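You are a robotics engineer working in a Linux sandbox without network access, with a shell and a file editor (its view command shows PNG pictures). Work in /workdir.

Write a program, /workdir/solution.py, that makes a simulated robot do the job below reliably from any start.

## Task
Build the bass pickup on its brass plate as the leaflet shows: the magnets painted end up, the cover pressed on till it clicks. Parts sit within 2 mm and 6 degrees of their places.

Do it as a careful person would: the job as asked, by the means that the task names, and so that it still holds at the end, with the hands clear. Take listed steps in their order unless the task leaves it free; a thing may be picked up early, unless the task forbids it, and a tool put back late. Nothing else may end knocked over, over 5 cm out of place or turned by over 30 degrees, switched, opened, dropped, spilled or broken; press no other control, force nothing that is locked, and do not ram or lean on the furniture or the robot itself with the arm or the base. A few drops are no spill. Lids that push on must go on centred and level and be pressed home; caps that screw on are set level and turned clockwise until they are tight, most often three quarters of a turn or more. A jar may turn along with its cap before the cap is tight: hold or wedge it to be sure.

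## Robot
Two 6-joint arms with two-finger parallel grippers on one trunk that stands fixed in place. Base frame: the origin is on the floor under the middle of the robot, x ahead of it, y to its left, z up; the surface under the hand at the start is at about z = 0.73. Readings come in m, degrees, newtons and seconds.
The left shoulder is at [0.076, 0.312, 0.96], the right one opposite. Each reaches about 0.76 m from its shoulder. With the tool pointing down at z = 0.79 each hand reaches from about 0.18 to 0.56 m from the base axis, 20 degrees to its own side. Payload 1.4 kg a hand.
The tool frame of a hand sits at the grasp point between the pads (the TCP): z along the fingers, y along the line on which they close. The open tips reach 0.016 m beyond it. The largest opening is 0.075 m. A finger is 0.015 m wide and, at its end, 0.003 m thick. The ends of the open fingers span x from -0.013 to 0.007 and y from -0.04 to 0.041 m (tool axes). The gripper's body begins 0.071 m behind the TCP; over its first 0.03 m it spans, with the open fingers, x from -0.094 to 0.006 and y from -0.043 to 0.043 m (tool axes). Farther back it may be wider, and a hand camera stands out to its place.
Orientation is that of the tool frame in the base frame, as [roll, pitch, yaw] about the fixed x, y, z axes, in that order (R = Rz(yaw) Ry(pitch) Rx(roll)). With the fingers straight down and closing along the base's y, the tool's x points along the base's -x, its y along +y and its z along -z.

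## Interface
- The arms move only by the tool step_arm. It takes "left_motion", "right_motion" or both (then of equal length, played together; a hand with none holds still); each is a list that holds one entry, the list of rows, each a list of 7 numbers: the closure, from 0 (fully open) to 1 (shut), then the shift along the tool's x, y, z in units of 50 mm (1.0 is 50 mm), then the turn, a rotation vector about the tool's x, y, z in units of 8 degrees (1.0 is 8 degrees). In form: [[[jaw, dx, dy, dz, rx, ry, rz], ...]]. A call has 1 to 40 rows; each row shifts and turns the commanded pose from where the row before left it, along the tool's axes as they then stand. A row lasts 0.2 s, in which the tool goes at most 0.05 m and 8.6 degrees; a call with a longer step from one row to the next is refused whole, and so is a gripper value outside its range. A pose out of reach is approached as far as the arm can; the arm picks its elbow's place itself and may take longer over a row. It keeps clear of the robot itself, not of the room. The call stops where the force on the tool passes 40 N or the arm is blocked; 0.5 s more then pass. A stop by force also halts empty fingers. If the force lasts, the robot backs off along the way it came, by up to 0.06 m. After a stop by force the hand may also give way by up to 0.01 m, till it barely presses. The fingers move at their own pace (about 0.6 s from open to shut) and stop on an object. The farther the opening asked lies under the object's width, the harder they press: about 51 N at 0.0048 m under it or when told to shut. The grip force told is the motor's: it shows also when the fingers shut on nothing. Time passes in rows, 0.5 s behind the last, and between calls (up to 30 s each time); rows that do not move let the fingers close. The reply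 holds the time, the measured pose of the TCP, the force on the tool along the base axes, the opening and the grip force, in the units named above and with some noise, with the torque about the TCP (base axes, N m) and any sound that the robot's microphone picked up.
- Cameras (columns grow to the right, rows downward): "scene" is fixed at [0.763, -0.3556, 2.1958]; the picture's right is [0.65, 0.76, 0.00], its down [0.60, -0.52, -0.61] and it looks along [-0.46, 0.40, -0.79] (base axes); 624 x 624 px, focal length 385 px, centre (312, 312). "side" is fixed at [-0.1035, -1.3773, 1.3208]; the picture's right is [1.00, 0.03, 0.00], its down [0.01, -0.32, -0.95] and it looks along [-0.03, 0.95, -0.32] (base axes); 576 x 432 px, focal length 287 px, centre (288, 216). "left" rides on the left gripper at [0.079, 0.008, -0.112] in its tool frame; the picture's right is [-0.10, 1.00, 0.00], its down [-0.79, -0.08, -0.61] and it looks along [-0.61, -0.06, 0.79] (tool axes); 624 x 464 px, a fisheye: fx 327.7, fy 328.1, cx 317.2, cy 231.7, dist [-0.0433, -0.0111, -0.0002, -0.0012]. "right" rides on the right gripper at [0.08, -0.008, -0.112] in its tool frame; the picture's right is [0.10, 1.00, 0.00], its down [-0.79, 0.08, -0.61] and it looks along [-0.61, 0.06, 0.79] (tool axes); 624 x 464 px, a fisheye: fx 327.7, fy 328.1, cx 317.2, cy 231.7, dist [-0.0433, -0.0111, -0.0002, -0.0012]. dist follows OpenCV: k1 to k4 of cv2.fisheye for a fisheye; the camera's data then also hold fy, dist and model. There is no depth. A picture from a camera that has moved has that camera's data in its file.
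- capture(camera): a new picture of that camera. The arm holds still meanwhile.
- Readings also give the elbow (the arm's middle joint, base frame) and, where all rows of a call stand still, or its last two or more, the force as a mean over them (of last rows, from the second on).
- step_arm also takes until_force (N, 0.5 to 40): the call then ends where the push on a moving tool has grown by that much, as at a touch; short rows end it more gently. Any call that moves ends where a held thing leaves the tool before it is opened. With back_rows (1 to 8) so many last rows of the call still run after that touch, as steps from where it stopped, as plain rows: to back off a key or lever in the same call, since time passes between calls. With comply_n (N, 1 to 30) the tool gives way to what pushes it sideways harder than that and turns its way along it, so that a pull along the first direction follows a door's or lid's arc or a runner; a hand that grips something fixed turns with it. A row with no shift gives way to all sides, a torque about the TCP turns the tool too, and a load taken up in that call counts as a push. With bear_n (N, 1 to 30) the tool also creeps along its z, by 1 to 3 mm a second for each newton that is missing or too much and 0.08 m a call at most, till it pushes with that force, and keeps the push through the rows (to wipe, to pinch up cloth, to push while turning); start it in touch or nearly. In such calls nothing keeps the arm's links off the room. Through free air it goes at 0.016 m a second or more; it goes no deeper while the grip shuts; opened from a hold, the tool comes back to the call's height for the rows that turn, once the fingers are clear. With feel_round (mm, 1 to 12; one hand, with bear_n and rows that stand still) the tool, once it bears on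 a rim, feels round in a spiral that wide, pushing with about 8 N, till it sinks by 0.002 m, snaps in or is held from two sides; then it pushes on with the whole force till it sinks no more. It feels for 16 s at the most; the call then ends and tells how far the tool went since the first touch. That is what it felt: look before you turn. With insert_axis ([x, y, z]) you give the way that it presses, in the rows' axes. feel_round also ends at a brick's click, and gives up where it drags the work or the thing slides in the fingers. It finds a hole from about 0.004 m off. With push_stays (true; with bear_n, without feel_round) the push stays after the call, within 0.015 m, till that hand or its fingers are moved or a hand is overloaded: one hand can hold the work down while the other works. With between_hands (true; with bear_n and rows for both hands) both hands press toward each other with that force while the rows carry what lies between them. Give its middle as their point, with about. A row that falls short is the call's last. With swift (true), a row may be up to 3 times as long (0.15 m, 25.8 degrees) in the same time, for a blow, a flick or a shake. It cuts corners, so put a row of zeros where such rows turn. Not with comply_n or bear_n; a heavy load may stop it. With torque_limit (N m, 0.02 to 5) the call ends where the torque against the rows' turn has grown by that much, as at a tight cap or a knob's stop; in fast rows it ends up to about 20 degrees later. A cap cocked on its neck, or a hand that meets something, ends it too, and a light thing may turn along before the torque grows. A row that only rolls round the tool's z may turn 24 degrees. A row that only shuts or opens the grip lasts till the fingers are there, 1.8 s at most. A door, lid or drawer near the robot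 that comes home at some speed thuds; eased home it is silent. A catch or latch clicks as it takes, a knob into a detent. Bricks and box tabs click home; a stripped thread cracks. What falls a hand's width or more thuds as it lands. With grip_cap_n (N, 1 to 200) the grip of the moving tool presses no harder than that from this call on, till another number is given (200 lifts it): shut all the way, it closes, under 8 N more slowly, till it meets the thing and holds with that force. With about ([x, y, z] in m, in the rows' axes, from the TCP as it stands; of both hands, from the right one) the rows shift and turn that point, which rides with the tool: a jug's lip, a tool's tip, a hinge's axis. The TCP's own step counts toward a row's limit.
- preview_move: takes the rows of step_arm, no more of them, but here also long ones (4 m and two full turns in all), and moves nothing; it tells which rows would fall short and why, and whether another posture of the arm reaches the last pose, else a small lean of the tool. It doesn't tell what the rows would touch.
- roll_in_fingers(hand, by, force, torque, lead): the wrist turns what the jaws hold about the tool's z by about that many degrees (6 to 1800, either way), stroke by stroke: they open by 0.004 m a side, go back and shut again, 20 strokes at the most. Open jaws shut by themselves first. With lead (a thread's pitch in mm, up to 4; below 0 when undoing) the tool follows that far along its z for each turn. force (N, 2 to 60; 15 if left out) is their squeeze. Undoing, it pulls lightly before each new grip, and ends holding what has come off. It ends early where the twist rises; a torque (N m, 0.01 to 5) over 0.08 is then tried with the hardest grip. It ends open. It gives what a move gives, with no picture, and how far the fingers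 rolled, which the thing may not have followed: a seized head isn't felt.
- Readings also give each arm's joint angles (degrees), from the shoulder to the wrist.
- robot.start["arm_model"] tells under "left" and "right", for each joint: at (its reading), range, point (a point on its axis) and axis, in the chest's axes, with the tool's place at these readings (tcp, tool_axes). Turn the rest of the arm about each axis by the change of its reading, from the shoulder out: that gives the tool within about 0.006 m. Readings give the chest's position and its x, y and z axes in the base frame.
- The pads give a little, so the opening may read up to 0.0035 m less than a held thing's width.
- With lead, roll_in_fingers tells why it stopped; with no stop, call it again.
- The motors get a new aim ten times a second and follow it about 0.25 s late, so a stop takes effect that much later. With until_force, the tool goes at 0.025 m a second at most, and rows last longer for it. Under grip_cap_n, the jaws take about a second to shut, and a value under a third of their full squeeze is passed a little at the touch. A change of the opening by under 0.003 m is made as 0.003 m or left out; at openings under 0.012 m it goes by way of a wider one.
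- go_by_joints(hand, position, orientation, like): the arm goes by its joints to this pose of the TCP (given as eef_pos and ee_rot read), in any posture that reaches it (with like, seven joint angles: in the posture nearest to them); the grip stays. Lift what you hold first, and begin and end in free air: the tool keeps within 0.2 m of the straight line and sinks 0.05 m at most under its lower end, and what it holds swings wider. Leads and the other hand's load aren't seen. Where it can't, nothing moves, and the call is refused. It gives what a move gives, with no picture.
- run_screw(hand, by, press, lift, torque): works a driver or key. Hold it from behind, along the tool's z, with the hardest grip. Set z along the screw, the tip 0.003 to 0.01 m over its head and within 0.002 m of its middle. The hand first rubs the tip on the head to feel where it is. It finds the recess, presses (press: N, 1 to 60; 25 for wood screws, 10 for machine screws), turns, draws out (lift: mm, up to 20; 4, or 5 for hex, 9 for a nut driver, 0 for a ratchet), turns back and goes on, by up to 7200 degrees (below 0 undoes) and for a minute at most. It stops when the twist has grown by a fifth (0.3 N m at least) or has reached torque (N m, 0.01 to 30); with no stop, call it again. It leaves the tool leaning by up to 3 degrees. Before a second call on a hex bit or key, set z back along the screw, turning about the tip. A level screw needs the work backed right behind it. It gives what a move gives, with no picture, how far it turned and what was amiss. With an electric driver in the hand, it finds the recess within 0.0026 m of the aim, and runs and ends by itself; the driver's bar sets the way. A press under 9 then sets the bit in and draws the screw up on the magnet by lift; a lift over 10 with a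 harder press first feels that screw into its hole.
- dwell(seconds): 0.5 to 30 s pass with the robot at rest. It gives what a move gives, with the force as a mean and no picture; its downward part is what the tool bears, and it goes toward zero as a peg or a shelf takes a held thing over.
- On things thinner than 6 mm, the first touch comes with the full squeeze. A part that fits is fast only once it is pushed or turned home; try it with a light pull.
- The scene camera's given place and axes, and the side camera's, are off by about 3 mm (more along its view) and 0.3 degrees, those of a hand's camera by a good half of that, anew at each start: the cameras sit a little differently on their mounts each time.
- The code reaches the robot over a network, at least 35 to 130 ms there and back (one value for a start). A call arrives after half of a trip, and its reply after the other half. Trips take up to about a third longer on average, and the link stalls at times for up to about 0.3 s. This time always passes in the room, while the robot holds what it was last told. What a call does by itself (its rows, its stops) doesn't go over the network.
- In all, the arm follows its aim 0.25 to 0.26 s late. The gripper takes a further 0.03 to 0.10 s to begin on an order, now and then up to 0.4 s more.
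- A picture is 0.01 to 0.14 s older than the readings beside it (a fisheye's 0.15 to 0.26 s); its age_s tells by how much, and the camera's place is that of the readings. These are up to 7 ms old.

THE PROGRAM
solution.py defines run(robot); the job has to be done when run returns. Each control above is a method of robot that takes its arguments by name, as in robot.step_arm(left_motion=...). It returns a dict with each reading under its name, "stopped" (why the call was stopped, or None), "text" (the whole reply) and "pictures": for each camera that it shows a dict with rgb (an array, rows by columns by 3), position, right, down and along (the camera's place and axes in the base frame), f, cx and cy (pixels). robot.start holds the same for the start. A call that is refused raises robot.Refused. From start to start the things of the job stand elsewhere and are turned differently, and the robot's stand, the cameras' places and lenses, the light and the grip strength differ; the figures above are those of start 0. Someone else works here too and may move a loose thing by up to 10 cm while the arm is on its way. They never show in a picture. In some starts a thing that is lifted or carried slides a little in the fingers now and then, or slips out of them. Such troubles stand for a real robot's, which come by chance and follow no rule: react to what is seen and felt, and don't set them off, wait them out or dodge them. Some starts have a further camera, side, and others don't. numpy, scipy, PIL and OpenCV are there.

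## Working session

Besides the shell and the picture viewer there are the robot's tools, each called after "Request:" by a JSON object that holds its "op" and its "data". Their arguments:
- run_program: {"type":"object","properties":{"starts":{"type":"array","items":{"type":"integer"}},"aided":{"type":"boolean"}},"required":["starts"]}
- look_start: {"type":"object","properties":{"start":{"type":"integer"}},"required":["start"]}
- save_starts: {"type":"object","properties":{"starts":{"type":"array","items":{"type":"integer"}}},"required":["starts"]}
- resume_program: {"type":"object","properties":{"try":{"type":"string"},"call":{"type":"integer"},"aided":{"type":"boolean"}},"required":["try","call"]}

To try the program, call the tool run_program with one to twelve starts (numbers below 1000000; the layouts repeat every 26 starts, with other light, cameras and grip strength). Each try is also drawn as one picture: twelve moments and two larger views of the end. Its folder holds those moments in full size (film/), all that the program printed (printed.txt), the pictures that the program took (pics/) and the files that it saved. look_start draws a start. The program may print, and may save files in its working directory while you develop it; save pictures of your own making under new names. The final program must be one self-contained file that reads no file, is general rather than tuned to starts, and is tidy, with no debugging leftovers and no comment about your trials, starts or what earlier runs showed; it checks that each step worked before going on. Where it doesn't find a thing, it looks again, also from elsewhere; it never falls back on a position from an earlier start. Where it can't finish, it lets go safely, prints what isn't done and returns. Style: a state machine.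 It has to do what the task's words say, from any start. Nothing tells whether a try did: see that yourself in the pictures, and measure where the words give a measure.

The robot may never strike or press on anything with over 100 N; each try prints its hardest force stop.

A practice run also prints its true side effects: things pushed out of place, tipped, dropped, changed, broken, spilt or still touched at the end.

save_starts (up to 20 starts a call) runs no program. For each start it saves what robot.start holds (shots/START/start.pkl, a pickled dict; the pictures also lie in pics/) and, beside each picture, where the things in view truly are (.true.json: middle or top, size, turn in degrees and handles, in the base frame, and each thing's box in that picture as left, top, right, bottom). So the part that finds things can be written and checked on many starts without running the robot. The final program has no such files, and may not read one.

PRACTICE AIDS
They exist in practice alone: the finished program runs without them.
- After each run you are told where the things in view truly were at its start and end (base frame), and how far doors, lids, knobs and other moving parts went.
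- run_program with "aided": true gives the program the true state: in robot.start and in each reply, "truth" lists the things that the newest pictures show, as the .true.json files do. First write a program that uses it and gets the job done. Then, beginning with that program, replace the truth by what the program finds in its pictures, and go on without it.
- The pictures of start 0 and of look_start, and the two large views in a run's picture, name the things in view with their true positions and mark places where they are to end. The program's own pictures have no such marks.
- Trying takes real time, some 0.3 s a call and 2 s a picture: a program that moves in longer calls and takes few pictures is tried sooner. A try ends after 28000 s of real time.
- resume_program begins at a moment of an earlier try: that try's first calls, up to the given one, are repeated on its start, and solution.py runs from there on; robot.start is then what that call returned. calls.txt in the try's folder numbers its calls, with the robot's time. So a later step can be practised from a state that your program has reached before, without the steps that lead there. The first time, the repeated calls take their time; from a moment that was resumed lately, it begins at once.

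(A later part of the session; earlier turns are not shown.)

```bash
cd /workdir && ls && wc -l src/*.py dev/*.py && cat src/a_geometry.py src/d_arm.py
```

```text
__pycache__
dev
pics
runs
shots
solution.py
src
start0
   120 src/a_geometry.py
   185 src/b_vision.py
    88 src/c_search.py
   221 src/d_arm.py
   194 src/e_bench.py
   131 src/f_plan.py
   165 src/g_job.py
    70 dev/ba.py
    20 dev/ba2.py
    65 dev/ba3.py
    30 dev/base.py
    27 dev/e2.py
    31 dev/e3.py
     9 dev/e4.py
    87 dev/hooks.py
    49 dev/kin.py
  1104 dev/lib.py
     8 dev/m.py
    15 dev/ml.py
    12 dev/mont.py
    17 dev/mv.py
     6 dev/ov.py
     2 dev/r1.py
    25 dev/r2.py
    20 dev/rl.py
    40 dev/sim.py
    15 dev/t1.py
    27 dev/t10.py
    22 dev/t11.py
     8 dev/t2.py
    17 dev/t3.py
    13 dev/t4.py
    21 dev/t5.py
    46 dev/t6.py
     8 dev/t7.py
    11 dev/t8.py
    12 dev/t9.py
    14 dev/tab.py
    19 dev/vis0.py
     8 dev/z.py
  2982 total
"""Builds the bass pickup as its leaflet shows.

The steps are: two coils onto the pins of the brass plate, four red magnets into
the inner holes, four blue ones into the outer holes, and the cover pressed on.

The arms' readings are off by degrees and millimetres, so every move that matters
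is referred to a picture from the hand's own camera. Edge models of the kit board
and of the parts are fitted to each picture; that gives the true pose of the hand
and of the parts in the board's frame ("world": origin under the middle of the
plate's nest, y along the board toward the magnet rack, z up). Lengths are in
millimetres and angles in degrees unless a name says otherwise.
"""
import itertools

import cv2
import numpy as np
from numpy.linalg import inv, norm
from scipy.spatial.transform import Rotation

# The kit.
BOARD_TOP_IN_BASE = 739.0
TABLE = -9.0
BOARD_HALF = (94.9, 210.0)
PLATE_HALF, PLATE_TOP = (25.05, 54.1), 2.6
PIN_Y, PIN_TOP = 39.0, 8.0
ROW_X, HOLE_YS = 11.25, (-28.5, -9.5, 9.5, 28.5)
RACK_X, RACK_Y, RACK_TOP = (-44.1, 44.1), (67.0, 195.3), 6.2
RACK_SLOTS = [(x, 83.0 + 32.0 * k) for x in (-24.0, 24.0) for k in range(4)]
MAGNET_RADIUS, PAINT_LENGTH = 4.6, 6.5
SIZES = {"plate": (50.1, 108.2, PLATE_TOP), "coil": (21.0, 86.0, 14.0), "cover": (49.0, 91.2, 16.0),
         "red": (9.5, 9.5, 19.5), "blue": (9.5, 9.5, 17.5)}
MAGNETS = ("red", "blue")
LEAFLET_LEAN = 18.0

# The gripper, in the tool frame. A finger's points are (x, distance behind its pad, z).
FULL_OPENING = 75.0
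FINGER_FRONT = np.array([(5.8, 2.85, 16), (5.3, 5.2, 2), (7.9, 8.3, -19), (5.9, 21.7, -45)])
FINGER_BACK = np.array([(-3.5, 0, 16), (-16.9, 0, 3), (-28.4, 0.7, -10), (-50.6, 2.2, -35)])
FINGER_ROOT = np.array([(5, 26, -52), (3, 26, -72), (3, 0, -72), (-84, 0, -62), (-84, 26, -66)])
FINGER_END = np.array([(6.0, 0, 16.0), (-1.0, 0, 16.0)])
HAND_CORNERS = np.array([(x, y * side, z) for side in (1, -1) for x, y, z in (
    (-94, 43, -71), (6, 43, -71), (-94, 48, -112), (62, 30, -96), (102, 30, -122), (-90, 45, -210), (0, 45, -210))])
GRIP_POINT = np.array([1.5, 0, 13.0])

X, Y, Z = np.eye(3)


def turn(axis, degrees):
    """The rotation matrix about a unit axis."""
    x, y, z = axis
    k = np.array([[0, -z, y], [z, 0, -x], [-y, x, 0.0]])
    angle = np.radians(degrees)
    return np.eye(3) + np.sin(angle) * k + (1 - np.cos(angle)) * k @ k


def frame(position=(0, 0, 0), rotation=None):
    pose = np.eye(4)
    pose[:3, 3] = position
    if rotation is not None:
        pose[:3, :3] = rotation
    return pose


def flat(x, y, z, yaw=0.0):
    return frame((x, y, z), turn(Z, yaw))


def place(pose, points):
    return np.asarray(points, float) @ pose[:3, :3].T + pose[:3, 3]


def raised(pose, height):
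    return frame((0, 0, height)) @ pose


def from_rotvec(degrees):
    angle = norm(degrees)
    return turn(np.asarray(degrees) / angle, angle) if angle > 1e-12 else np.eye(3)


def to_rotvec(rotation):
    return np.degrees(Rotation.from_matrix(rotation).as_rotvec())


def difference(a, b):
    """The shift and the turn about its own origin that take pose b to pose a."""
    return np.r_[a[:3, 3] - b[:3, 3], to_rotvec(a[:3, :3] @ b[:3, :3].T)]


def displaced(pose, change):
    return frame(pose[:3, 3] + change[:3], from_rotvec(change[3:]) @ pose[:3, :3])


def yaw_of(pose):
    return np.degrees(np.arctan2(-pose[0, 1], pose[1, 1]))


def tilt_of(pose):
    return np.degrees(np.arccos(np.clip(pose[2, 2], -1, 1)))


def wrapped(angle, period=360.0):
    return (angle + period / 2) % period - period / 2


def hand_axes(yaw, pitch=0.0, roll=0.0):
    """Fingers down. With yaw 0 the camera is on the robot's side; a positive pitch lowers it."""
    return turn(Z, yaw) @ turn(X, roll) @ turn(Y, -pitch) @ np.diag([-1.0, 1.0, -1.0])


def both_fingers(points, opening):
    """A finger's points in the tool frame, once for each finger."""
    one = np.asarray(points, float) + (0, opening / 2, 0)
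    return one, one * (1, -1, 1)


def box_corners(xs, ys, zs):
    return np.array(list(itertools.product(xs, ys, zs)), float)


def rows_between(start, end, pace):
    change = difference(end, start)
    count = int(max(norm(change[:3]) / pace, norm(change[3:]) / 7.5)) + 1
    return [displaced(start, change * (i + 1) / count) for i in range(count)]


def gap_to_leaflet(points, foot):
    return foot + (points[:, 2] - TABLE) * np.tan(np.radians(LEAFLET_LEAN)) - points[:, 0]


class Kinematics:
    """The arm's six turning joints, from the model in the start readings."""

    JOINTS = [0, 1, 3, 4, 5, 6]

    def __init__(self, start, side):
        model = start["arm_model"][side]
        chest = frame(np.array(start["chest position"]) * 1000, np.array(start["chest axes"]).T)
        self.rest = np.array(model["at"])[self.JOINTS]
        self.low, self.high = np.array(model["range"])[self.JOINTS].T
        self.points = place(chest, np.array(model["point"])[self.JOINTS] * 1000)
        axes = np.array(model["axis"])[self.JOINTS] @ chest[:3, :3].T
        self.axes = axes / norm(axes, axis=1)[:, None]
        self.tool = chest @ frame(np.array(model["tcp"]) * 1000, from_rotvec(to_rotvec(np.array(model["tool_axes"]).T)))

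    def forward(self, joints):
        """The tool's pose, and how it shifts and turns for a degree of each joint."""
        rotation, shift = np.eye(3), np.zeros(3)
        points, axes = np.empty((6, 3)), np.empty((6, 3))
        for i in range(6):
            points[i], axes[i] = rotation @ self.points[i] + shift, rotation @ self.axes[i]
            rotation = rotation @ turn(self.axes[i], joints[i] - self.rest[i])
            shift = points[i] - rotation @ self.points[i]
        pose = frame(shift, rotation) @ self.tool
        return pose, np.vstack([np.radians(np.cross(axes, pose[:3, 3] - points)).T, axes.T])

    def solve(self, pose):
        """The joints that come nearest to a pose, and by how much they miss it."""
        outward, way = pose[:2, 3] - self.points[0, :2], np.sign(self.axes[0, 2])
        bearing = np.degrees(np.arctan2(outward[1], outward[0]))
        joints = np.array([way * bearing, 50, 70, 50, 90, way * np.clip(wrapped(bearing - yaw_of(pose)), -110, 110)])
        scale = np.array([1, 1, 1, 3.5, 3.5, 3.5])
        for _ in range(20):
            reached, jacobian = self.forward(joints)
            miss, jacobian = difference(pose, reached) * scale, jacobian * scale[:, None]
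            if norm(miss) < 0.05:
                break
            step = jacobian.T @ np.linalg.solve(jacobian @ jacobian.T + 0.003 * np.eye(6), miss)
            joints = np.clip(joints + step * min(1, 25 / np.abs(step).max()), self.low, self.high)
        return joints, norm(miss)

    def slack(self, pose):
        """Degrees left to the nearest joint limit (the straight elbow counts as nearer); below 0 out of reach."""
        joints, miss = self.solve(pose)
        if miss > 0.5:
            return -miss
        return min((joints - self.low).min(), (self.high - joints).min(), (joints[2] - 22) / 2)


class ReadingError:
    """Learns from pictures how far the tool truly is from its reading (a Gaussian process over postures)."""

    def __init__(self, kinematics):
        self.kinematics = kinematics
        self.postures, self.traits, self.errors = [], [], []
        self.covariance = np.zeros((0, 0))
        self.weights = np.zeros(0)

    def traits_of(self, joints):
        pose, jacobian = self.kinematics.forward(joints)
        shifts, turns, zero = jacobian[:3], jacobian[3:], np.zeros((3, 6))
        frames = np.hstack([np.eye(3), pose[:3, :3]])
        return np.block([[1.5 * shifts, 1.0 * shifts, zero, frames * (20, 20, 8, 6, 6, 6), zero],
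                         [1.5 * turns, zero, 2.0 * turns, zero, frames * (0.5, 0.5, 4, 1, 1, 1)]])

    def kinship(self, joints, traits):
        gaps = ((np.array(self.postures) - joints) ** 2).sum(1)
        local = np.exp(-gaps / (2 * 60 ** 2)) + 0.05 * np.exp(-gaps / (2 * 12 ** 2))
        return traits @ np.vstack(self.traits).T + np.kron(local, np.diag([9, 9, 9, 0.3, 0.3, 0.3]))

    def learn(self, joints, error, doubt):
        traits = self.traits_of(joints)
        self.postures.append(joints)
        self.traits.append(traits)
        self.errors.append(error)
        rows = self.kinship(joints, traits)
        rows[:, -6:] += np.diag(np.array([1, 1, 1, 0.3, 0.3, 0.3]) * doubt) ** 2
        self.covariance = np.vstack([np.hstack([self.covariance, rows[:, :-6].T]), rows])
        if len(self.errors) > 70:
            del self.postures[0], self.traits[0], self.errors[0]
            self.covariance = self.covariance[6:, 6:]
        self.weights = np.linalg.solve(self.covariance, np.concatenate(self.errors))

    def at(self, joints):
        return self.kinship(joints, self.traits_of(joints)) @ self.weights if self.errors else np.zeros(6)


class Arm:
    """Moves one hand. reading and aim are poses as the robot reads them; all others are true poses in the world."""

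    def __init__(self, robot, side):
        self.robot, self.side = robot, side
        self.outward = 1 if side == "left" else -1
        self.kinematics = Kinematics(robot.start, side)
        self.error = ReadingError(self.kinematics)
        self.world = np.eye(4)
        self.last_miss = np.zeros(6)
        self.load, self.load_in_hand = None, None
        self.take_readings(robot.start)
        self.aim = self.reading
        self.closure = 0.0
        self.mount = inv(self.reading) @ self.camera_pose(robot.start["pictures"][side])

    @staticmethod
    def camera_pose(picture):
        axes = np.array([picture["right"], picture["down"], picture["along"]]).T
        return frame(np.array(picture["position"]) * 1000, from_rotvec(to_rotvec(axes)))

    def take_readings(self, reply):
        self.reading = frame(np.array(reply[self.side + "_eef_pos"]) * 1000,
                             Rotation.from_euler("xyz", reply[self.side + "_ee_rot"], degrees=True).as_matrix())
        self.joints = np.array(reply[self.side + "_joint angles"])[Kinematics.JOINTS]
        self.opening = reply[self.side + "_opening"] * 1000
        self.force = np.array(reply[self.side + "_force"])
        self.text = reply["text"]

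    @property
    def pose(self):
        return inv(self.world) @ displaced(self.reading, self.error.at(self.joints) + self.last_miss)

    def saw_itself_at(self, pose, doubt):
        error = difference(self.world @ pose, self.reading)
        self.error.learn(self.joints, error, doubt)
        self.last_miss = error - self.error.at(self.joints)

    def reading_for(self, pose):
        """What the robot will read when the tool truly is at this pose."""
        true, joints = self.world @ pose, self.joints
        near = norm(true[:3, 3] - self.reading[:3, 3]) < 40 and norm(difference(true, self.reading)[3:]) < 12
        for _ in range(3):
            reading = displaced(true, -self.error.at(joints) - self.last_miss * near)
            joints = self.kinematics.solve(reading)[0]
        return reading

    def slack(self, pose):
        true = self.world @ pose
        return self.kinematics.slack(displaced(true, -self.error.at(self.kinematics.solve(true)[0])))

    def play(self, aims, **options):
        """Runs through these commanded poses, a row each. Tells whether the arm got through."""
        for first in range(0, len(aims), 40):
            rows = []
            for aim in aims[first:first + 40]:
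                step = inv(self.aim) @ aim
                row = np.round(np.r_[step[:3, 3] / 50, to_rotvec(step[:3, :3]) / 8], 3)
                self.aim = self.aim @ frame(row[:3] * 50, from_rotvec(row[3:] * 8))
                rows.append([float(self.closure)] + row.tolist())
            reply = self.robot.step_arm(**{self.side + "_motion": [rows]}, **options)
            self.take_readings(reply)
            if reply["stopped"] or "bear_n" in options or "short" in self.text:
                self.aim = self.reading
                return not reply["stopped"]
        return True

    def swing_to(self, aim, leaflet=np.inf):
        """Goes the way that the joints would, without dipping between the two ends or nearing the leaflet."""
        points = np.vstack([HAND_CORNERS, *both_fingers(FINGER_END, self.opening)])
        if self.load:
            points = np.vstack([points, place(self.load_in_hand, self.load.outline)])
        start, end = self.kinematics.solve(self.aim)[0], self.kinematics.solve(aim)[0]
        count = int(max(norm(aim[:3, 3] - self.aim[:3, 3]) / 25, np.abs(end - start).max() / 4.5)) + 2
        shares = np.linspace(0, 1, count + 1)
        poses, lows, gaps = [], [], []
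        for joints in start + np.outer(shares, end - start):
            poses.append(self.kinematics.forward(joints)[0])
            true = place(inv(self.world) @ displaced(poses[-1], self.error.at(joints)), points)
            lows.append(true[:, 2].min())
            gaps.append(min(gap_to_leaflet(true, leaflet).min(), 30))
        lifts = lows[0] + shares * (lows[-1] - lows[0]) - lows
        retreats = np.maximum(gaps[0] + shares * (gaps[-1] - gaps[0]) - gaps, 0)
        aims = [self.aim]
        for pose, lift, retreat in zip(poses[1:-1], lifts[1:-1], retreats[1:-1]):
            aims += rows_between(aims[-1], frame((-retreat, 0, lift)) @ pose, 40)
        return self.play(aims[1:] + rows_between(aims[-1], aim, 40))

    def go(self, pose, pace=8.0, **options):
        """Moves straight by as much as the pose is away. Friction may leave the tool short of it."""
        aim = displaced(self.aim, difference(self.reading_for(pose), self.reading))
        return self.play(rows_between(self.aim, aim, pace), **options)

    def settle(self, pose, across=0.5, height=0.7, angle=0.4, point=GRIP_POINT, tries=14):
        """Nudges the sticky joints until this point of the tool is where the pose has it."""
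        pivot = frame(point)
        target = self.reading_for(pose) @ pivot
        for _ in range(tries):
            miss = difference(target, self.reading @ pivot)
            if norm(miss[:2]) < across and abs(miss[2]) < height and norm(miss[3:]) < angle:
                return True
            aim = displaced(self.aim @ pivot, 0.6 * miss) @ inv(pivot)
            if norm(aim[:3, 3] - self.reading[:3, 3]) > 25 or not self.play(rows_between(self.aim, aim, 8)):
                break
        return False

    def set_opening(self, opening, **options):
        self.closure = round(1 - opening / FULL_OPENING, 3)
        self.play([self.aim], **options)

    def picture(self):
        self.take_readings(self.robot.dwell(seconds=0.5))
        return self.robot.capture(camera=self.side)["pictures"][self.side]

    def calibrate_camera(self):
        """Finds from the fingers' outlines how the camera sits on the hand."""
        view = View(self.picture(), self.mount)
        fit = view.fit(np.eye(4), finger_edges(self.opening), (8, 5, 3, 2, 2), (3, 3, 3, 0.02, 0.02, 0.02))
        if fit.share > 0.6:
            self.mount = inv(fit.pose) @ self.mount
        return fit.share > 0.6
```

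```bash
cd /workdir && cat src/e_bench.py src/g_job.py
```

```text
class Part:
    """A coil, magnet, cover or the plate. seat is the place in the pickup that it has taken."""

    def __init__(self, kind, pose):
        self.kind, self.pose = kind, pose
        self.size = np.array(SIZES[kind])
        self.seat = None
        self.seen_from = np.inf
        heights = (0, -self.size[2])
        if kind in MAGNETS:
            self.outline = np.vstack([circle(0, 0, z, self.size[0] / 2, ANY, 8)[:, :3] for z in heights])
        else:
            self.outline = box_corners(*centred(self.size[:2] / 2), heights)

    @property
    def middle(self):
        return place(self.pose, (0, 0, -self.size[2] / 2))

    def gap_to(self, points):
        local = place(inv(self.pose), points) + (0, 0, self.size[2] / 2)
        if self.kind in MAGNETS:
            local = np.c_[norm(local[:, :2], axis=1), np.zeros(len(local)), local[:, 2]]
        return gap_to_box(local, self.size / 2)


def gap_to_box(points, half):
    beyond = np.abs(points) - half
    return norm(np.maximum(beyond, 0), axis=1) + np.minimum(beyond.max(1), 0)


class Seat:
    """A place in the pickup, given on the plate."""

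    def __init__(self, kind, x, y):
        self.kind = kind
        self.on_plate = frame((x, y, SIZES[kind][2]))


SEATS = ([Seat("coil", x, 0) for x in (ROW_X, -ROW_X)]
         + [Seat(colour, x, y * side) for colour, y in (("red", HOLE_YS[2]), ("blue", HOLE_YS[3]))
            for x in (ROW_X, -ROW_X) for side in (-1, 1)]
         + [Seat("cover", 0, 0)])
WANTED = {kind: sum(seat.kind == kind for seat in SEATS) for kind in ("coil", "cover", *MAGNETS)}
FIXTURES = [((0, 0, TABLE - 50), (2000, 2000, 50)), ((0, 0, TABLE / 2), (*BOARD_HALF, -TABLE / 2)),
            ((0, np.mean(RACK_Y), 0), (RACK_X[1], np.ptp(RACK_Y) / 2, RACK_TOP)), ((0, 0, 0), (33.4, 62.5, 1.9))]
NEARBY = [(0, 0, 0)] + sorted(itertools.product(range(-28, 29, 7), range(-28, 29, 7), [0]), key=norm)[:61]


class Bench:
    """What is known of the things on the bench, kept up to date from the hand cameras."""

    def __init__(self):
        self.plate = Part("plate", frame((0, 0, PLATE_TOP)))
        self.parts = []
        self.leaflet = np.inf

    def count(self, kind):
        return sum(part.kind == kind for part in self.parts)

    def taker_of(self, seat):
        return next((part for part in self.parts if part.seat is seat), None)

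    def pose_of(self, seat):
        """Where a part belongs; a magnet goes by the coil that takes it."""
        pose = self.plate.pose @ seat.on_plate
        if seat.kind in MAGNETS:
            holes = np.vstack([place(part.pose, [(0, y, 0) for y in HOLE_YS])
                               for part in self.parts if part.kind == "coil"])
            pose[:2, 3] = holes[norm(holes - pose[:3, 3], axis=1).argmin(), :2]
        return pose

    def gap_to(self, points, but=None):
        """How near these points come to anything."""
        gaps = [gap_to_leaflet(points, self.leaflet).min() - 10]
        gaps += [gap_to_box(points - middle, half).min() for middle, half in FIXTURES]
        gaps += [part.gap_to(points).min() for part in (self.plate, *self.parts) if part is not but]
        return min(gaps)

    def mask(self, view, target=None):
        """Hides the gripper and the parts; with a target, only the parts that may be in front of it."""
        mask, eye = view.blind.copy(), view.pose[:3, 3]
        for part in self.parts:
            if target is None or part is not target and (
                    norm(part.middle - eye) < norm(target.middle - eye) or part.pose[2, 3] > target.pose[2, 3] + 1):
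                view.cover_up(mask, place(part.pose, part.outline), 2)
        return mask

    def look(self, arm):
        """Takes a picture and brings the hand's pose and the parts' poses up to date."""
        view = View(arm.picture(), arm.pose @ arm.mount)
        view.hide_gripper(arm.pose, arm.opening)
        view.located = self.locate(arm, view)
        for part in sorted(self.parts, key=lambda part: part is not arm.load):
            if part is arm.load:
                self.follow_load(arm, view)
            elif view.located:
                self.follow(view, part)
        if view.located:
            self.follow(view, self.plate)
        return view

    def locate(self, arm, view):
        """Finds from the board's edges where the camera is, trying nearby places if the expected one doesn't fit."""
        guess, best = view.pose, None
        for shift in NEARBY:
            fit = self.fit_board(arm, view, frame(shift) @ guess, (8, 5, 3) if best else (4, 3), (5, 5, 5, 1, 1, 1))
            fit.merit = (fit.met + 8) / (fit.shown + 16) - norm(fit.pose[:3, 3] - guess[:3, 3]) / 600
            if best is None or fit.merit > best.merit:
                best = fit
            if best.met > 0.95 * best.shown + 2 or best is fit and not any(shift) and best.share > 0.92:
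                break
        best = self.fit_board(arm, view, best.pose, (3, 2), (2, 2, 2, 1, 1, 1))
        located = best.share > 0.83 and best.met >= 25
        view.pose = best.pose if located else guess
        if located:
            arm.saw_itself_at(view.pose @ inv(arm.mount), 0.4 + 60 / best.met)
        return located

    def fit_board(self, arm, view, camera, reaches, spread):
        """A fit whose pose is the camera's, starting from this one."""
        view.pose, tool = camera, camera @ inv(arm.mount)
        if arm.load:
            arm.load.pose = tool @ arm.load_in_hand
        fit = view.fit(np.eye(4), BOARD_EDGES, reaches, spread, self.mask(view), frame(tool[:3, 3]))
        fit.pose = inv(fit.pose) @ camera
        return fit

    def follow(self, view, part):
        """Refits a part that lies in view, and forgets one that is no longer there."""
        edges, mask = PART_EDGES[part.kind], self.mask(view, part)
        distance = norm(part.middle - view.pose[:3, 3])
        if view.is_clear(mask, view.pixels(place(part.pose, edges[:, :3]))).mean() < 0.3:
            return
        if part.kind in MAGNETS:
            return
        level = part is self.plate or part.seat is not None
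        spread = np.array((1, 1, 0.05, 0.05, 0.05, 1) if level else (3, 3, 2, 3, 3, 3))
        if distance > 230:
            spread = spread * (1, 1, 0.1, 0.3, 0.3, 1)
        fit = view.fit(part.pose, edges, (4, 3, 2), spread, mask)
        if fit.share < 0.85 and not level:
            fit = max(fit, view.fit(part.pose, edges, (14, 10, 6, 4, 3, 2), spread, mask),
                      fit_roughly_known(view, part.kind, part.pose, mask), key=lambda fit: fit.met)
        if fit.share > 0.7:
            if distance < max(230, part.seen_from) or norm(fit.pose[:3, 3] - part.pose[:3, 3]) > 6:
                part.pose, part.seen_from = fit.pose, distance
        elif not level and fit.shown > 0.7 * len(edges) and distance < 230:
            self.parts.remove(part)

    def follow_load(self, arm, view):
        """Refits the part in the hand, where it may have slid."""
        part, edges, mask = arm.load, PART_EDGES[arm.load.kind], view.blind
        guess, spread = arm.pose @ arm.load_in_hand, np.array((1.5, 0.3, 2, 1, 3, 1))
        if part.kind in MAGNETS:
            across_pads = place(arm.load_in_hand, edges[:, :3])[:, 1] - arm.load_in_hand[1, 3]
            edges, mask, spread = edges[np.abs(across_pads) < 3.2], 0 * mask, np.array((0.3, 0.1, 2, 0.01, 0.01, 0.01))
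        pivot = arm.pose @ frame(GRIP_POINT)
        fit = view.fit(guess, edges, (4, 3, 2), spread, mask, pivot)
        if fit.share < 0.85:
            fit = max(fit, view.fit(guess, edges, (14, 10, 6, 4, 3, 2), 2 * spread, mask, pivot), key=lambda fit: fit.met)
        view.load_seen = fit.share > 0.7
        part.pose = fit.pose if view.load_seen else guess
        arm.load_in_hand = inv(arm.pose) @ part.pose

    @staticmethod
    def paint_at(view, pose, mask):
        """The paint on a magnet's top face at this pose: "red", "blue", None or "hidden"."""
        pixels = view.pixels(place(pose, np.vstack([circle(0, 0, -1, radius, ANY, 8)[:, :3] for radius in (1.5, 3)])))
        if view.is_clear(mask, pixels).mean() < 0.9:
            return "hidden"
        return next((colour for colour, has in painted(view.colours(pixels[None])).items() if has.mean() > 0.5), None)

    def search(self, view):
        """Adds the parts that are missing from the list and show in this view."""
        for kind in ("cover", "coil"):
            if self.count(kind) == WANTED[kind]:
                continue
            mask = self.mask(view)
            view.cover_up(mask, box_corners(RACK_X, RACK_Y, (0, RACK_TOP)), 1)
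            for guess in likely_places(view, kind, mask):
                fit = fit_roughly_known(view, kind, guess, mask)
                sure = fit.share > {"cover": 0.72, "coil": 0.85}[kind] and fit.shown > 0.8 * len(PART_EDGES[kind])
                apart = all(part.gap_to(fit.pose[None, :3, 3])[0] > 3 for part in self.parts)
                if sure and apart and self.count(kind) < WANTED[kind]:
                    self.parts.append(Part(kind, fit.pose))
        for (x, y), colour in itertools.product(RACK_SLOTS, MAGNETS):
            pose = frame((x, y, SIZES[colour][2]))
            if self.count(colour) < WANTED[colour] and self.paint_at(view, pose, self.mask(view)) == colour:
                self.parts.append(Part(colour, pose))

    def missing(self):
        return [kind for kind, number in WANTED.items() if self.count(kind) < number]


CARRY_HEIGHT = 32.0
SQUEEZE = 22.0
SEARCH_POINTS = [(0, -190), (90, -170), (-90, -170), (90, 0), (90, 150), (-90, 150), (-90, 0), (0, 130),
                 (0, -290), (0, 270), (-170, -200), (-170, 0), (-170, 200), (130, -280), (130, 260)]


class Job:
    """The state machine. Each state is a method that returns the next state."""

    def __init__(self, robot):
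        self.arms = [Arm(robot, side) for side in ("right", "left")]
        self.bench = Bench()
        self.planner = Planner(self.arms, self.bench)
        self.working = None
        self.move = None

    def run(self):
        state = self.find_kit
        while state:
            state = state()

    def use(self, arm):
        if self.working not in (None, arm):
            self.park(self.working)
        self.working = arm

    def rise(self, arm, height):
        points = hand_points(arm.pose, arm.opening)
        if arm.load:
            points = np.vstack([points, place(arm.pose @ arm.load_in_hand, arm.load.outline)])
        if points[:, 2].min() < height - 3:
            arm.go(raised(arm.pose, height - points[:, 2].min()), pace=10)

    def park(self, arm):
        self.rise(arm, 80)
        arm.swing_to(frame((280, arm.outward * 340, 890), hand_axes(0, -10)), self.bench.leaflet)
        self.working = None

    def travel(self, arm, pose):
        self.use(arm)
        self.rise(arm, CARRY_HEIGHT)
        arm.swing_to(arm.reading_for(pose), self.bench.leaflet)

    def find_kit(self):
        world = None
        for arm in self.arms:
            self.park(arm)
        for arm in self.arms:
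            arm.calibrate_camera()
        views = []
        for arm in self.arms:
            self.use(arm)
            arm.swing_to(frame((430, arm.outward * 110, 940), hand_axes(0, 15)))
            view = View(arm.picture(), arm.reading @ arm.mount)
            view.hide_gripper(arm.reading, arm.opening)
            fit = find_board(view)
            if world is None:
                world = flat(*fit.pose[:2, 3], BOARD_TOP_IN_BASE, yaw_of(fit.pose))
            view.pose = inv(fit.pose) @ view.pose
            arm.world = world
            arm.saw_itself_at(view.pose @ inv(arm.mount), 1.0)
            self.bench.search(view)
            self.bench.leaflet = min(self.bench.leaflet, leaflet_foot(view, self.bench.mask(view)) or np.inf)
        return self.survey

    def survey(self):
        for x, y in SEARCH_POINTS:
            if not self.bench.missing():
                return self.choose
            arm, pose = self.planner.viewpoint(np.array([x, y, 10.0]))
            if arm:
                self.travel(arm, pose)
                arm.set_opening(FULL_OPENING)
                view = self.bench.look(arm)
                if view.located:
                    self.bench.search(view)
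        return None

    def choose(self):
        if self.bench.missing():
            return self.survey
        seat = next((seat for seat in SEATS if not self.bench.taker_of(seat)), None)
        if seat is None:
            return self.finish
        for part in self.bench.parts:
            if part.kind == seat.kind and not part.seat:
                self.move = self.planner.plan(part, seat)
                if self.move:
                    return self.approach
        return None

    def approach(self):
        move = self.move
        arm, part = move.arm, move.part
        planned = part.pose
        self.travel(arm, raised(part.pose @ move.pick, 65))
        arm.set_opening(move.opening)
        for height in (None, 17):
            if height:
                arm.go(raised(part.pose @ move.pick, height))
                arm.settle(raised(part.pose @ move.pick, height), 1.5, 1.5, 1.5)
            self.bench.look(arm)
            change = difference(part.pose, planned)
            if part not in self.bench.parts or norm(change[:3]) > 6 or norm(change[3:]) > 6:
                return self.choose
        return self.grasp

    def grasp(self):
        move = self.move
        arm, part = move.arm, move.part
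        pose = part.pose @ move.pick
        arm.settle(raised(pose, 10), 1.0, 2.0, 1.0)
        arm.go(raised(pose, 1), pace=4)
        arm.settle(pose, 0.4, 0.4, 0.6)
        self.bench.look(arm)
        arm.settle(part.pose @ move.pick, 0.4, 0.4, 0.6)
        arm.set_opening(0, grip_cap_n=SQUEEZE)
        view = self.bench.look(arm)
        arm.load, arm.load_in_hand = part, inv(arm.pose) @ part.pose
        self.bench.follow_load(arm, view)
        arm.go(raised(arm.pose, 12), pace=3)
        return self.carry

    def goal_of(self, move):
        pose = self.bench.pose_of(move.goal) @ flat(0, 0, 0, move.spin)
        return pose @ inv(move.arm.load_in_hand)

    def carry(self):
        move = self.move
        arm, part = move.arm, move.part
        self.rise(arm, CARRY_HEIGHT)
        self.bench.look(arm)
        self.travel(arm, raised(self.goal_of(move), CARRY_HEIGHT))
        self.bench.look(arm)
        return self.insert

    def insert(self):
        move = self.move
        arm, part = move.arm, move.part
        entry = {"coil": PIN_TOP - PLATE_TOP, "cover": SIZES["coil"][2]}.get(part.kind, SIZES["coil"][2])
        point = place(arm.load_in_hand, (0, 0, -part.size[2]))
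        arm.go(raised(self.goal_of(move), entry + 6))
        arm.settle(raised(self.goal_of(move), entry + 3), 1.0, 1.0, 0.8, point)
        self.bench.look(arm)
        arm.settle(raised(self.goal_of(move), entry + 1.2), 0.3, 0.5, 0.3, point)
        self.bench.look(arm)
        arm.settle(raised(self.goal_of(move), entry + 0.7), 0.25, 0.5, 0.3, point)
        end = self.planner.drop(part, move.goal)
        for height in np.r_[np.arange(entry - 0.7, end, -1.5), end]:
            arm.settle(raised(self.goal_of(move), height), 0.6, 0.6, 1, point, tries=3)
        self.bench.look(arm)
        arm.set_opening(move.release)
        arm.load = None
        part.pose = self.bench.pose_of(move.goal)
        arm.go(raised(arm.pose, 20), pace=4)
        self.bench.look(arm)
        part.seat = move.goal
        return self.choose

    def finish(self):
        self.park(self.working)


def run(robot):
    Job(robot).run()
```

```bash
cd /workdir && cat src/b_vision.py src/c_search.py
```

```text
# Edge models. A row is: point (3), direction (3), colour weights (3), drop, weight.
# The thing lies left of the direction, and is higher than its surroundings in the
# weighted colour (all weights zero: any contrast). Where a side face shows, the
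# outline lies lower by the drop.
GREY = np.array([0.4, 0.45, 0.15])
REDNESS = np.array([1.0, 0.0, 0.0])
PALENESS = np.array([0.0, 0.3, 0.7])
WOODINESS = np.array([1.3, -1.3, 0.0])
WALNUT = np.array([0.0, -1.2, 0.9])
PAINTS = {"red": np.array([0.8, -1.3, 0.0]), "blue": np.array([-1.0, 0.0, 1.1])}
ANY = np.zeros(3)


def line(a, b, colour, count, drop=0.0, weight=1.0):
    a, b = np.asarray(a, float), np.asarray(b, float)
    points = a + np.outer((np.arange(count) + 0.5) / count, b - a)
    return np.hstack([points, np.tile(np.r_[(b - a) / norm(b - a), colour, drop, weight], (count, 1))])


def rectangle(xs, ys, z, colour, counts, margin=1.5, drop=0.0, weight=1.0, without=None):
    (x0, x1), (y0, y1), m = sorted(xs), sorted(ys), margin
    sides = {"-y": ((x0 + m, y0), (x1 - m, y0)), "+x": ((x1, y0 + m), (x1, y1 - m)),
             "+y": ((x1 - m, y1), (x0 + m, y1)), "-x": ((x0, y1 - m), (x0, y0 + m))}
    return np.vstack([line((*a, z), (*b, z), colour, counts[name[1] == "x"], drop, weight)
                      for name, (a, b) in sides.items() if name != without])


def circle(x, y, z, radius, colour, count, drop=0.0, weight=1.0):
    angles = (np.arange(count) + 0.5) * 2 * np.pi / count
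    c, s, zero = np.cos(angles), np.sin(angles), np.zeros(count)
    return np.hstack([np.c_[x + radius * c, y + radius * s, z + zero, -s, c, zero],
                      np.tile(np.r_[colour, drop, weight], (count, 1))])


def centred(half):
    return (-half[0], half[0]), (-half[1], half[1])


BOARD_OUTLINE = rectangle(*centred(BOARD_HALF), -4.0, WOODINESS, (24, 50), 4)
BOARD_EDGES = np.vstack(
    [rectangle(*centred(BOARD_HALF), -0.9, REDNESS, (30, 70), 4, weight=0.6),
     rectangle((-90.1, -76.05), (-65.05, 65.05), 0.0, PALENESS, (4, 30)),
     rectangle(RACK_X, RACK_Y, RACK_TOP, WALNUT, (20, 30), 3, drop=RACK_TOP, weight=0.7)]
    + [rectangle((26 * s, 33.4 * s), (-32.65, 32.65), 1.9, -REDNESS, (3, 24), drop=1.9, without=side)
       for s, side in ((1, "-x"), (-1, "+x"))]
    + [rectangle((-15.25, 15.25), (55 * s, 62.45 * s), 1.9, -REDNESS, (14, 3), drop=1.9, without=side)
       for s, side in ((1, "-y"), (-1, "+y"))])

# A part's frame has its origin in the middle of its top face and y along its length.
PART_EDGES = {
    "plate": np.vstack([rectangle(*centred(PLATE_HALF), 0, REDNESS, (14, 30), 10)]
                       + [circle(0, y, 0, 1.4, -REDNESS, 10) for y in (-50.5, 50.5)]),
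    "coil": np.vstack([rectangle(*centred((10.5, 43.0)), 0, PALENESS, (6, 24), 5, drop=0.6, weight=0.5)]
                      + [circle(0, y, 0, 5.0, -GREY, 18) for y in HOLE_YS]
                      + [circle(0, y, 0, 1.7, -GREY, 10) for y in (-PIN_Y, PIN_Y)]),
    "cover": np.vstack([rectangle(*centred((24.5, 45.65)), 0, -GREY, (16, 30), 5, drop=16.0)]
                       + [circle(x, y, 0, 5.3, ANY, 14, weight=0.8) for x in (-ROW_X, ROW_X) for y in HOLE_YS]),
    **{colour: circle(0, 0, 0, MAGNET_RADIUS, paint, 28, drop=PAINT_LENGTH) for colour, paint in PAINTS.items()}}


def finger_edges(opening):
    chain = np.vstack([FINGER_FRONT[::-1], FINGER_END[:1], FINGER_BACK])
    one, other = both_fingers(chain, opening)
    counts = (12, 10, 10, 2, 4, 8, 8, 8)
    return np.vstack([line(one[i], one[i + 1], -GREY, n) for i, n in enumerate(counts)]
                     + [line(other[i + 1], other[i], -GREY, n) for i, n in enumerate(counts)])


class Fit:
    """A model's pose, how many of its edge points show, and how many of them the picture bears out."""

    def __init__(self, pose, shown, met):
        self.pose, self.shown, self.met = pose, shown, met
        self.share = met / max(shown, 1)


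class View:
    """A picture from a hand camera. pose is the camera's pose in the frame that the models are given in."""

    def __init__(self, picture, pose):
        self.rgb = cv2.GaussianBlur(picture["rgb"].astype(np.float32), (0, 0), 0.7)
        self.focal = np.array([picture["f"], picture["fy"]])
        self.centre = np.array([picture["cx"], picture["cy"]]) - 0.5
        self.distortion = picture["dist"]
        self.pose = pose
        height, width = self.rgb.shape[:2]
        self.blind = np.ones((height, width), np.uint8)
        cv2.circle(self.blind, (width // 2, height // 2), int(self.focal[0]), 0, -1)
        cv2.rectangle(self.blind, (0, 0), (width - 1, height - 1), 1, 7)

    def pixels(self, points):
        local = (points - self.pose[:3, 3]) @ self.pose[:3, :3]
        off_axis = np.hypot(local[..., 0], local[..., 1]) + 1e-9
        angle = np.minimum(np.arctan2(off_axis, local[..., 2]), 1.4)
        k, a2 = self.distortion, angle * angle
        bent = angle * (1 + a2 * (k[0] + a2 * (k[1] + a2 * (k[2] + a2 * k[3]))))
        return local[..., :2] * (bent / off_axis)[..., None] * self.focal + self.centre

    def cover_up(self, mask, points, margin):
        """Marks in the mask what the hull of these points hides."""
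        between = np.vstack([points + t * (points[:, None] - points) for t in (0.25, 0.5, 1.0)]).reshape(-1, 3)
        hull = cv2.convexHull(np.round(self.pixels(between)).astype(np.int32))
        cv2.fillConvexPoly(mask, hull, 1)
        cv2.polylines(mask, [hull], True, 1, 2 * margin)

    def hide_gripper(self, tool, opening):
        tip = np.vstack([FINGER_FRONT[:3], FINGER_END, FINGER_BACK[:3]])
        root = np.vstack([FINGER_FRONT[2:], FINGER_BACK[2:], FINGER_ROOT])
        body = box_corners((-94, 3), (-48, 48), (-70, -112))
        for points in (*both_fingers(tip, opening), *both_fingers(root, opening), body):
            self.cover_up(self.blind, place(tool, points), 2)

    @staticmethod
    def is_clear(mask, pixels):
        columns = np.clip(np.round(pixels[..., 0]).astype(int), 0, mask.shape[1] - 1)
        rows = np.clip(np.round(pixels[..., 1]).astype(int), 0, mask.shape[0] - 1)
        return mask[rows, columns] == 0

    def colours(self, pixels):
        pixels = pixels.astype(np.float32)
        return cv2.remap(self.rgb, pixels[..., 0], pixels[..., 1], cv2.INTER_CUBIC)

    def plan(self, xs, ys, z, mask=None):
        """The picture laid on a level plane: colours and visibility, indexed by x and then y."""
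        grid = np.stack(np.meshgrid(xs, ys, [z], indexing="ij"), -1)[:, :, 0]
        pixels = self.pixels(grid)
        return np.maximum(self.colours(pixels), 1), self.is_clear(self.blind if mask is None else mask, pixels)

    def find_edges(self, pose, edges, reach, mask):
        """Seeks each edge point across its edge, up to reach pixels away."""
        eye = place(inv(pose), self.pose[:3, 3])
        local = edges[:, :3].copy()
        facing = (eye[0] - local[:, 0]) * edges[:, 4] - (eye[1] - local[:, 1]) * edges[:, 3] > 0
        local[:, 2] -= facing * edges[:, 9]
        points = place(pose, local)
        pixels = self.pixels(points)
        along = self.pixels(points + 0.1 * edges[:, 3:6] @ pose[:3, :3].T) - pixels
        normals = np.c_[-along[:, 1], along[:, 0]] / (norm(along, axis=1)[:, None] + 1e-9)
        step = 0.5 if reach < 9 else 1.0
        offsets = np.arange(-reach - 3 * step, reach + 3.1 * step, step)
        profile = self.colours(pixels[:, None] + offsets[:, None] * normals[:, None])
        change = profile[:, :-2] - profile[:, 2:]
        slope = np.where(edges[:, 6:9].any(1)[:, None], np.einsum("nsc,nc->ns", change, edges[:, 6:9]),
                         np.abs(change @ GREY))
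        offsets = offsets[1:-1]
        peak = (slope[:, 1:-1] >= slope[:, :-2]) & (slope[:, 1:-1] > slope[:, 2:])
        merit = np.where(peak, slope[:, 1:-1], 0) * np.exp(-0.5 * (offsets[1:-1] / reach) ** 2)
        rows, best = np.arange(len(edges)), merit.argmax(1) + 1
        before, top, after = slope[rows, best - 1], slope[rows, best], slope[rows, best + 1]
        offset = offsets[best] + step / 2 * np.clip((before - after) / np.minimum(before - 2 * top + after, -1e-6), -1, 1)
        found = pixels + normals * offset[:, None]
        shown = self.is_clear(mask, pixels)
        usable = shown & self.is_clear(mask, found) & (merit.max(1) > 2.0)
        return local, found, normals, usable * np.clip(top / 10, 0, 1) * edges[:, 10], shown

    def fit(self, pose, edges, reaches, spread, mask=None, pivot=None):
        """Moves a model onto the picture's edges.

        spread tells how far the given pose may be off: along and about the axes of the
        frame pivot (by default the model's own). The fit also allows for bright areas
        spreading into dark ones by a fraction of a pixel.
        """
        mask = self.blind if mask is None else mask
        pivot = pose if pivot is None else pivot
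        within = inv(pivot) @ pose
        stiffness = np.diag(1 / np.r_[spread, 0.25] ** 2)
        bright = np.sign(edges[:, 6:9].sum(1)) * (np.abs(edges[:, 6:9].sum(1)) > 0.7)
        change = np.zeros(7)
        for reach in reaches:
            local, found, normals, weights, shown = self.find_edges(pose, edges, reach, mask)
            for scale in (reach / 2, reach / 4, reach / 6, reach / 6):
                points = place(pose, local)
                pixels = self.pixels(points)
                misses = ((pixels - found) * normals).sum(1) + bright * change[6]
                slopes = np.stack([((self.pixels(points + 0.01 * axis) - pixels) * normals).sum(1)
                                   for axis in np.eye(3)], 1) / 0.01
                arms = points - place(pivot, change[:3])
                jacobian = np.c_[slopes @ pivot[:3, :3], np.radians(np.cross(arms, slopes)) @ pivot[:3, :3], bright]
                trust = weights ** 2 / (1 + (misses / max(scale, 0.4)) ** 2) ** 2 / max(reach / 4, 0.5) ** 2
                change -= np.linalg.solve((jacobian.T * trust) @ jacobian + stiffness,
                                          (jacobian.T * trust) @ misses + stiffness @ change)
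                pose = pivot @ frame(change[:3], from_rotvec(change[3:6])) @ within
        return Fit(pose, int(shown.sum()), int(((weights > 0) & (np.abs(misses) < 0.7)).sum()))


def find_board(view):
    """Seeks the wooden board on the green table, in a view whose pose is given in the base frame."""
    step = 5.0
    xs, ys = np.arange(200, 850, step), np.arange(-600, 600, step)
    colours, seen = view.plan(xs, ys, BOARD_TOP_IN_BASE)
    wood = (colours[..., 0] - colours[..., 1]) / (colours[..., 0] + colours[..., 1])
    wood = (np.clip(wood - 0.04, -0.07, 0.07) * seen).astype(np.float32)
    offsets = np.stack(np.meshgrid(*[np.arange(-270, 271, step)] * 2, indexing="ij"), -1)
    guesses = []
    for yaw in range(-24, 25, 6):
        outside = (np.abs(offsets @ turn(Z, yaw)[:2, :2]) - BOARD_HALF).max(-1)
        match = cv2.filter2D(wood, -1, np.select([outside < 0, outside < 35], [1, -1.5]).astype(np.float32),
                             borderType=cv2.BORDER_CONSTANT)
        i, j = np.unravel_index(match.argmax(), match.shape)
        guesses.append((match[i, j], xs[i], ys[j], yaw))
    _, x, y, yaw = max(guesses)
    for shift in ((0, 0), (0, 25), (0, -25), (20, 0), (-20, 0)):
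        pose = flat(x + shift[0], y + shift[1], BOARD_TOP_IN_BASE, yaw)
        pose = view.fit(pose, BOARD_OUTLINE, (40, 30, 20, 12, 8), (20, 20, 20, 6, 6, 6), pivot=view.pose).pose
        fit = view.fit(pose, BOARD_EDGES, (6, 4, 3, 2), (10, 10, 10, 3, 3, 3))
        if fit.share > 0.75 and fit.met > 200:
            return fit
    return None


def likely_places(view, kind, mask):
    """Where the picture, seen from above, has a coil's dark holes or a cover's dark body."""
    step = 2.0
    xs, ys = np.arange(-260, 240, step), np.arange(-380, 380, step)
    colours, seen = view.plan(xs, ys, 10.0, mask)
    seen = seen.astype(np.float32)
    light = colours @ GREY
    light = ((light / np.median(light[seen > 0]) / 2 if kind == "coil" else np.log(light)) * seen).astype(np.float32)
    offsets = np.stack(np.meshgrid(*[np.arange(-64, 65, step)] * 2, indexing="ij"), -1)
    best, best_yaw = np.zeros(seen.shape), np.zeros(seen.shape)
    for yaw in range(-90, 90, 6):
        local = offsets @ turn(Z, yaw)[:2, :2]
        outside = (np.abs(local) - np.array(SIZES[kind][:2]) / 2).max(-1)
        if kind == "coil":
            from_hole = np.min([norm(local - (0, y), axis=-1) for y in HOLE_YS], 0)
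            bright, dark = (outside < -1) & (from_hole > 6), from_hole < 4
        else:
            bright, dark = (outside > 4) & (outside < 14), outside < 0
        contrast = 0
        for sign, area in ((1, bright), (-1, dark)):
            kernel = (area / area.sum()).astype(np.float32)
            share = cv2.filter2D(seen, -1, kernel, borderType=cv2.BORDER_CONSTANT)
            mean = cv2.filter2D(light, -1, kernel, borderType=cv2.BORDER_CONSTANT) / np.maximum(share, 0.1)
            contrast = contrast + np.where(share > 0.6, sign * mean, -9)
        best_yaw[contrast > best] = yaw
        best = np.maximum(best, contrast)
    peaks = np.argwhere((best > 0.15) & (best == cv2.dilate(best, np.ones((21, 21)))))
    return [flat(xs[i], ys[j], 10.0, best_yaw[i, j]) for i, j in sorted(peaks, key=lambda p: -best[tuple(p)])[:4]]


def fit_roughly_known(view, kind, guess, mask):
    """Fits a coil or cover that may lie on the board or the table, or lean on the board's edge."""
    eye, edges, half = view.pose[:3, 3], PART_EDGES[kind], SIZES[kind][2] / 2
    seen_at = half if kind == "cover" else 2 * half
    height = seen_at + TABLE * np.clip((np.abs(guess[:2, 3]) - BOARD_HALF).max() / 25, 0, 1)
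    point = eye + (guess[:3, 3] - eye) * (eye[2] - height) / (eye[2] - guess[2, 3])
    wide = float(np.clip(2000 / norm(point - eye), 5, 14))
    fits = []
    for lean in (0, 25, -25) if kind == "coil" else (0, 12, -12):
        pose = frame(point, turn(Z, yaw_of(guess)) @ turn(Y, lean)) @ frame((0, 0, 2 * half - seen_at))
        if kind == "cover":
            pose = view.fit(pose, edges[edges[:, 9] > 0], (wide, wide, 4), (8, 8, 0.3, 0.5, 0.5, 8), mask).pose
        pose = view.fit(pose, edges, (wide, 4), (5, 5, 0.04 * wide, 2, 2, 5), mask).pose
        fits.append(view.fit(pose, edges, (3, 2, 2), (3, 3, 0.04 * wide, 3, 3, 3), mask))
    return max(fits, key=lambda fit: fit.met - 0.1 * tilt_of(fit.pose))


def painted(colours):
    """Which of these colours are those of the magnets' paints."""
    red, green, blue = np.moveaxis(colours, -1, 0)
    return {"red": (red - green > 45) & (green - blue < 0.22 * (red - green)) & (red > 1.3 * green),
            "blue": (blue - red > 8) & (blue - green > 8)}


def leaflet_foot(view, mask):
    """The x of the leaflet's lower edge, or None where it doesn't show."""
    xs = np.arange(BOARD_HALF[0] + 15, 330, 2.0)
    colours, seen = view.plan(xs, np.arange(-160, 160, 4.0), TABLE, mask)
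    paper = cv2.erode((seen & (colours[..., 0] > colours[..., 1])).astype(np.uint8), np.ones((9, 9)))
    feet = xs[paper.argmax(0)[paper.any(0)]] - 8
    return np.percentile(feet, 15) if len(feet) > 12 else None
```

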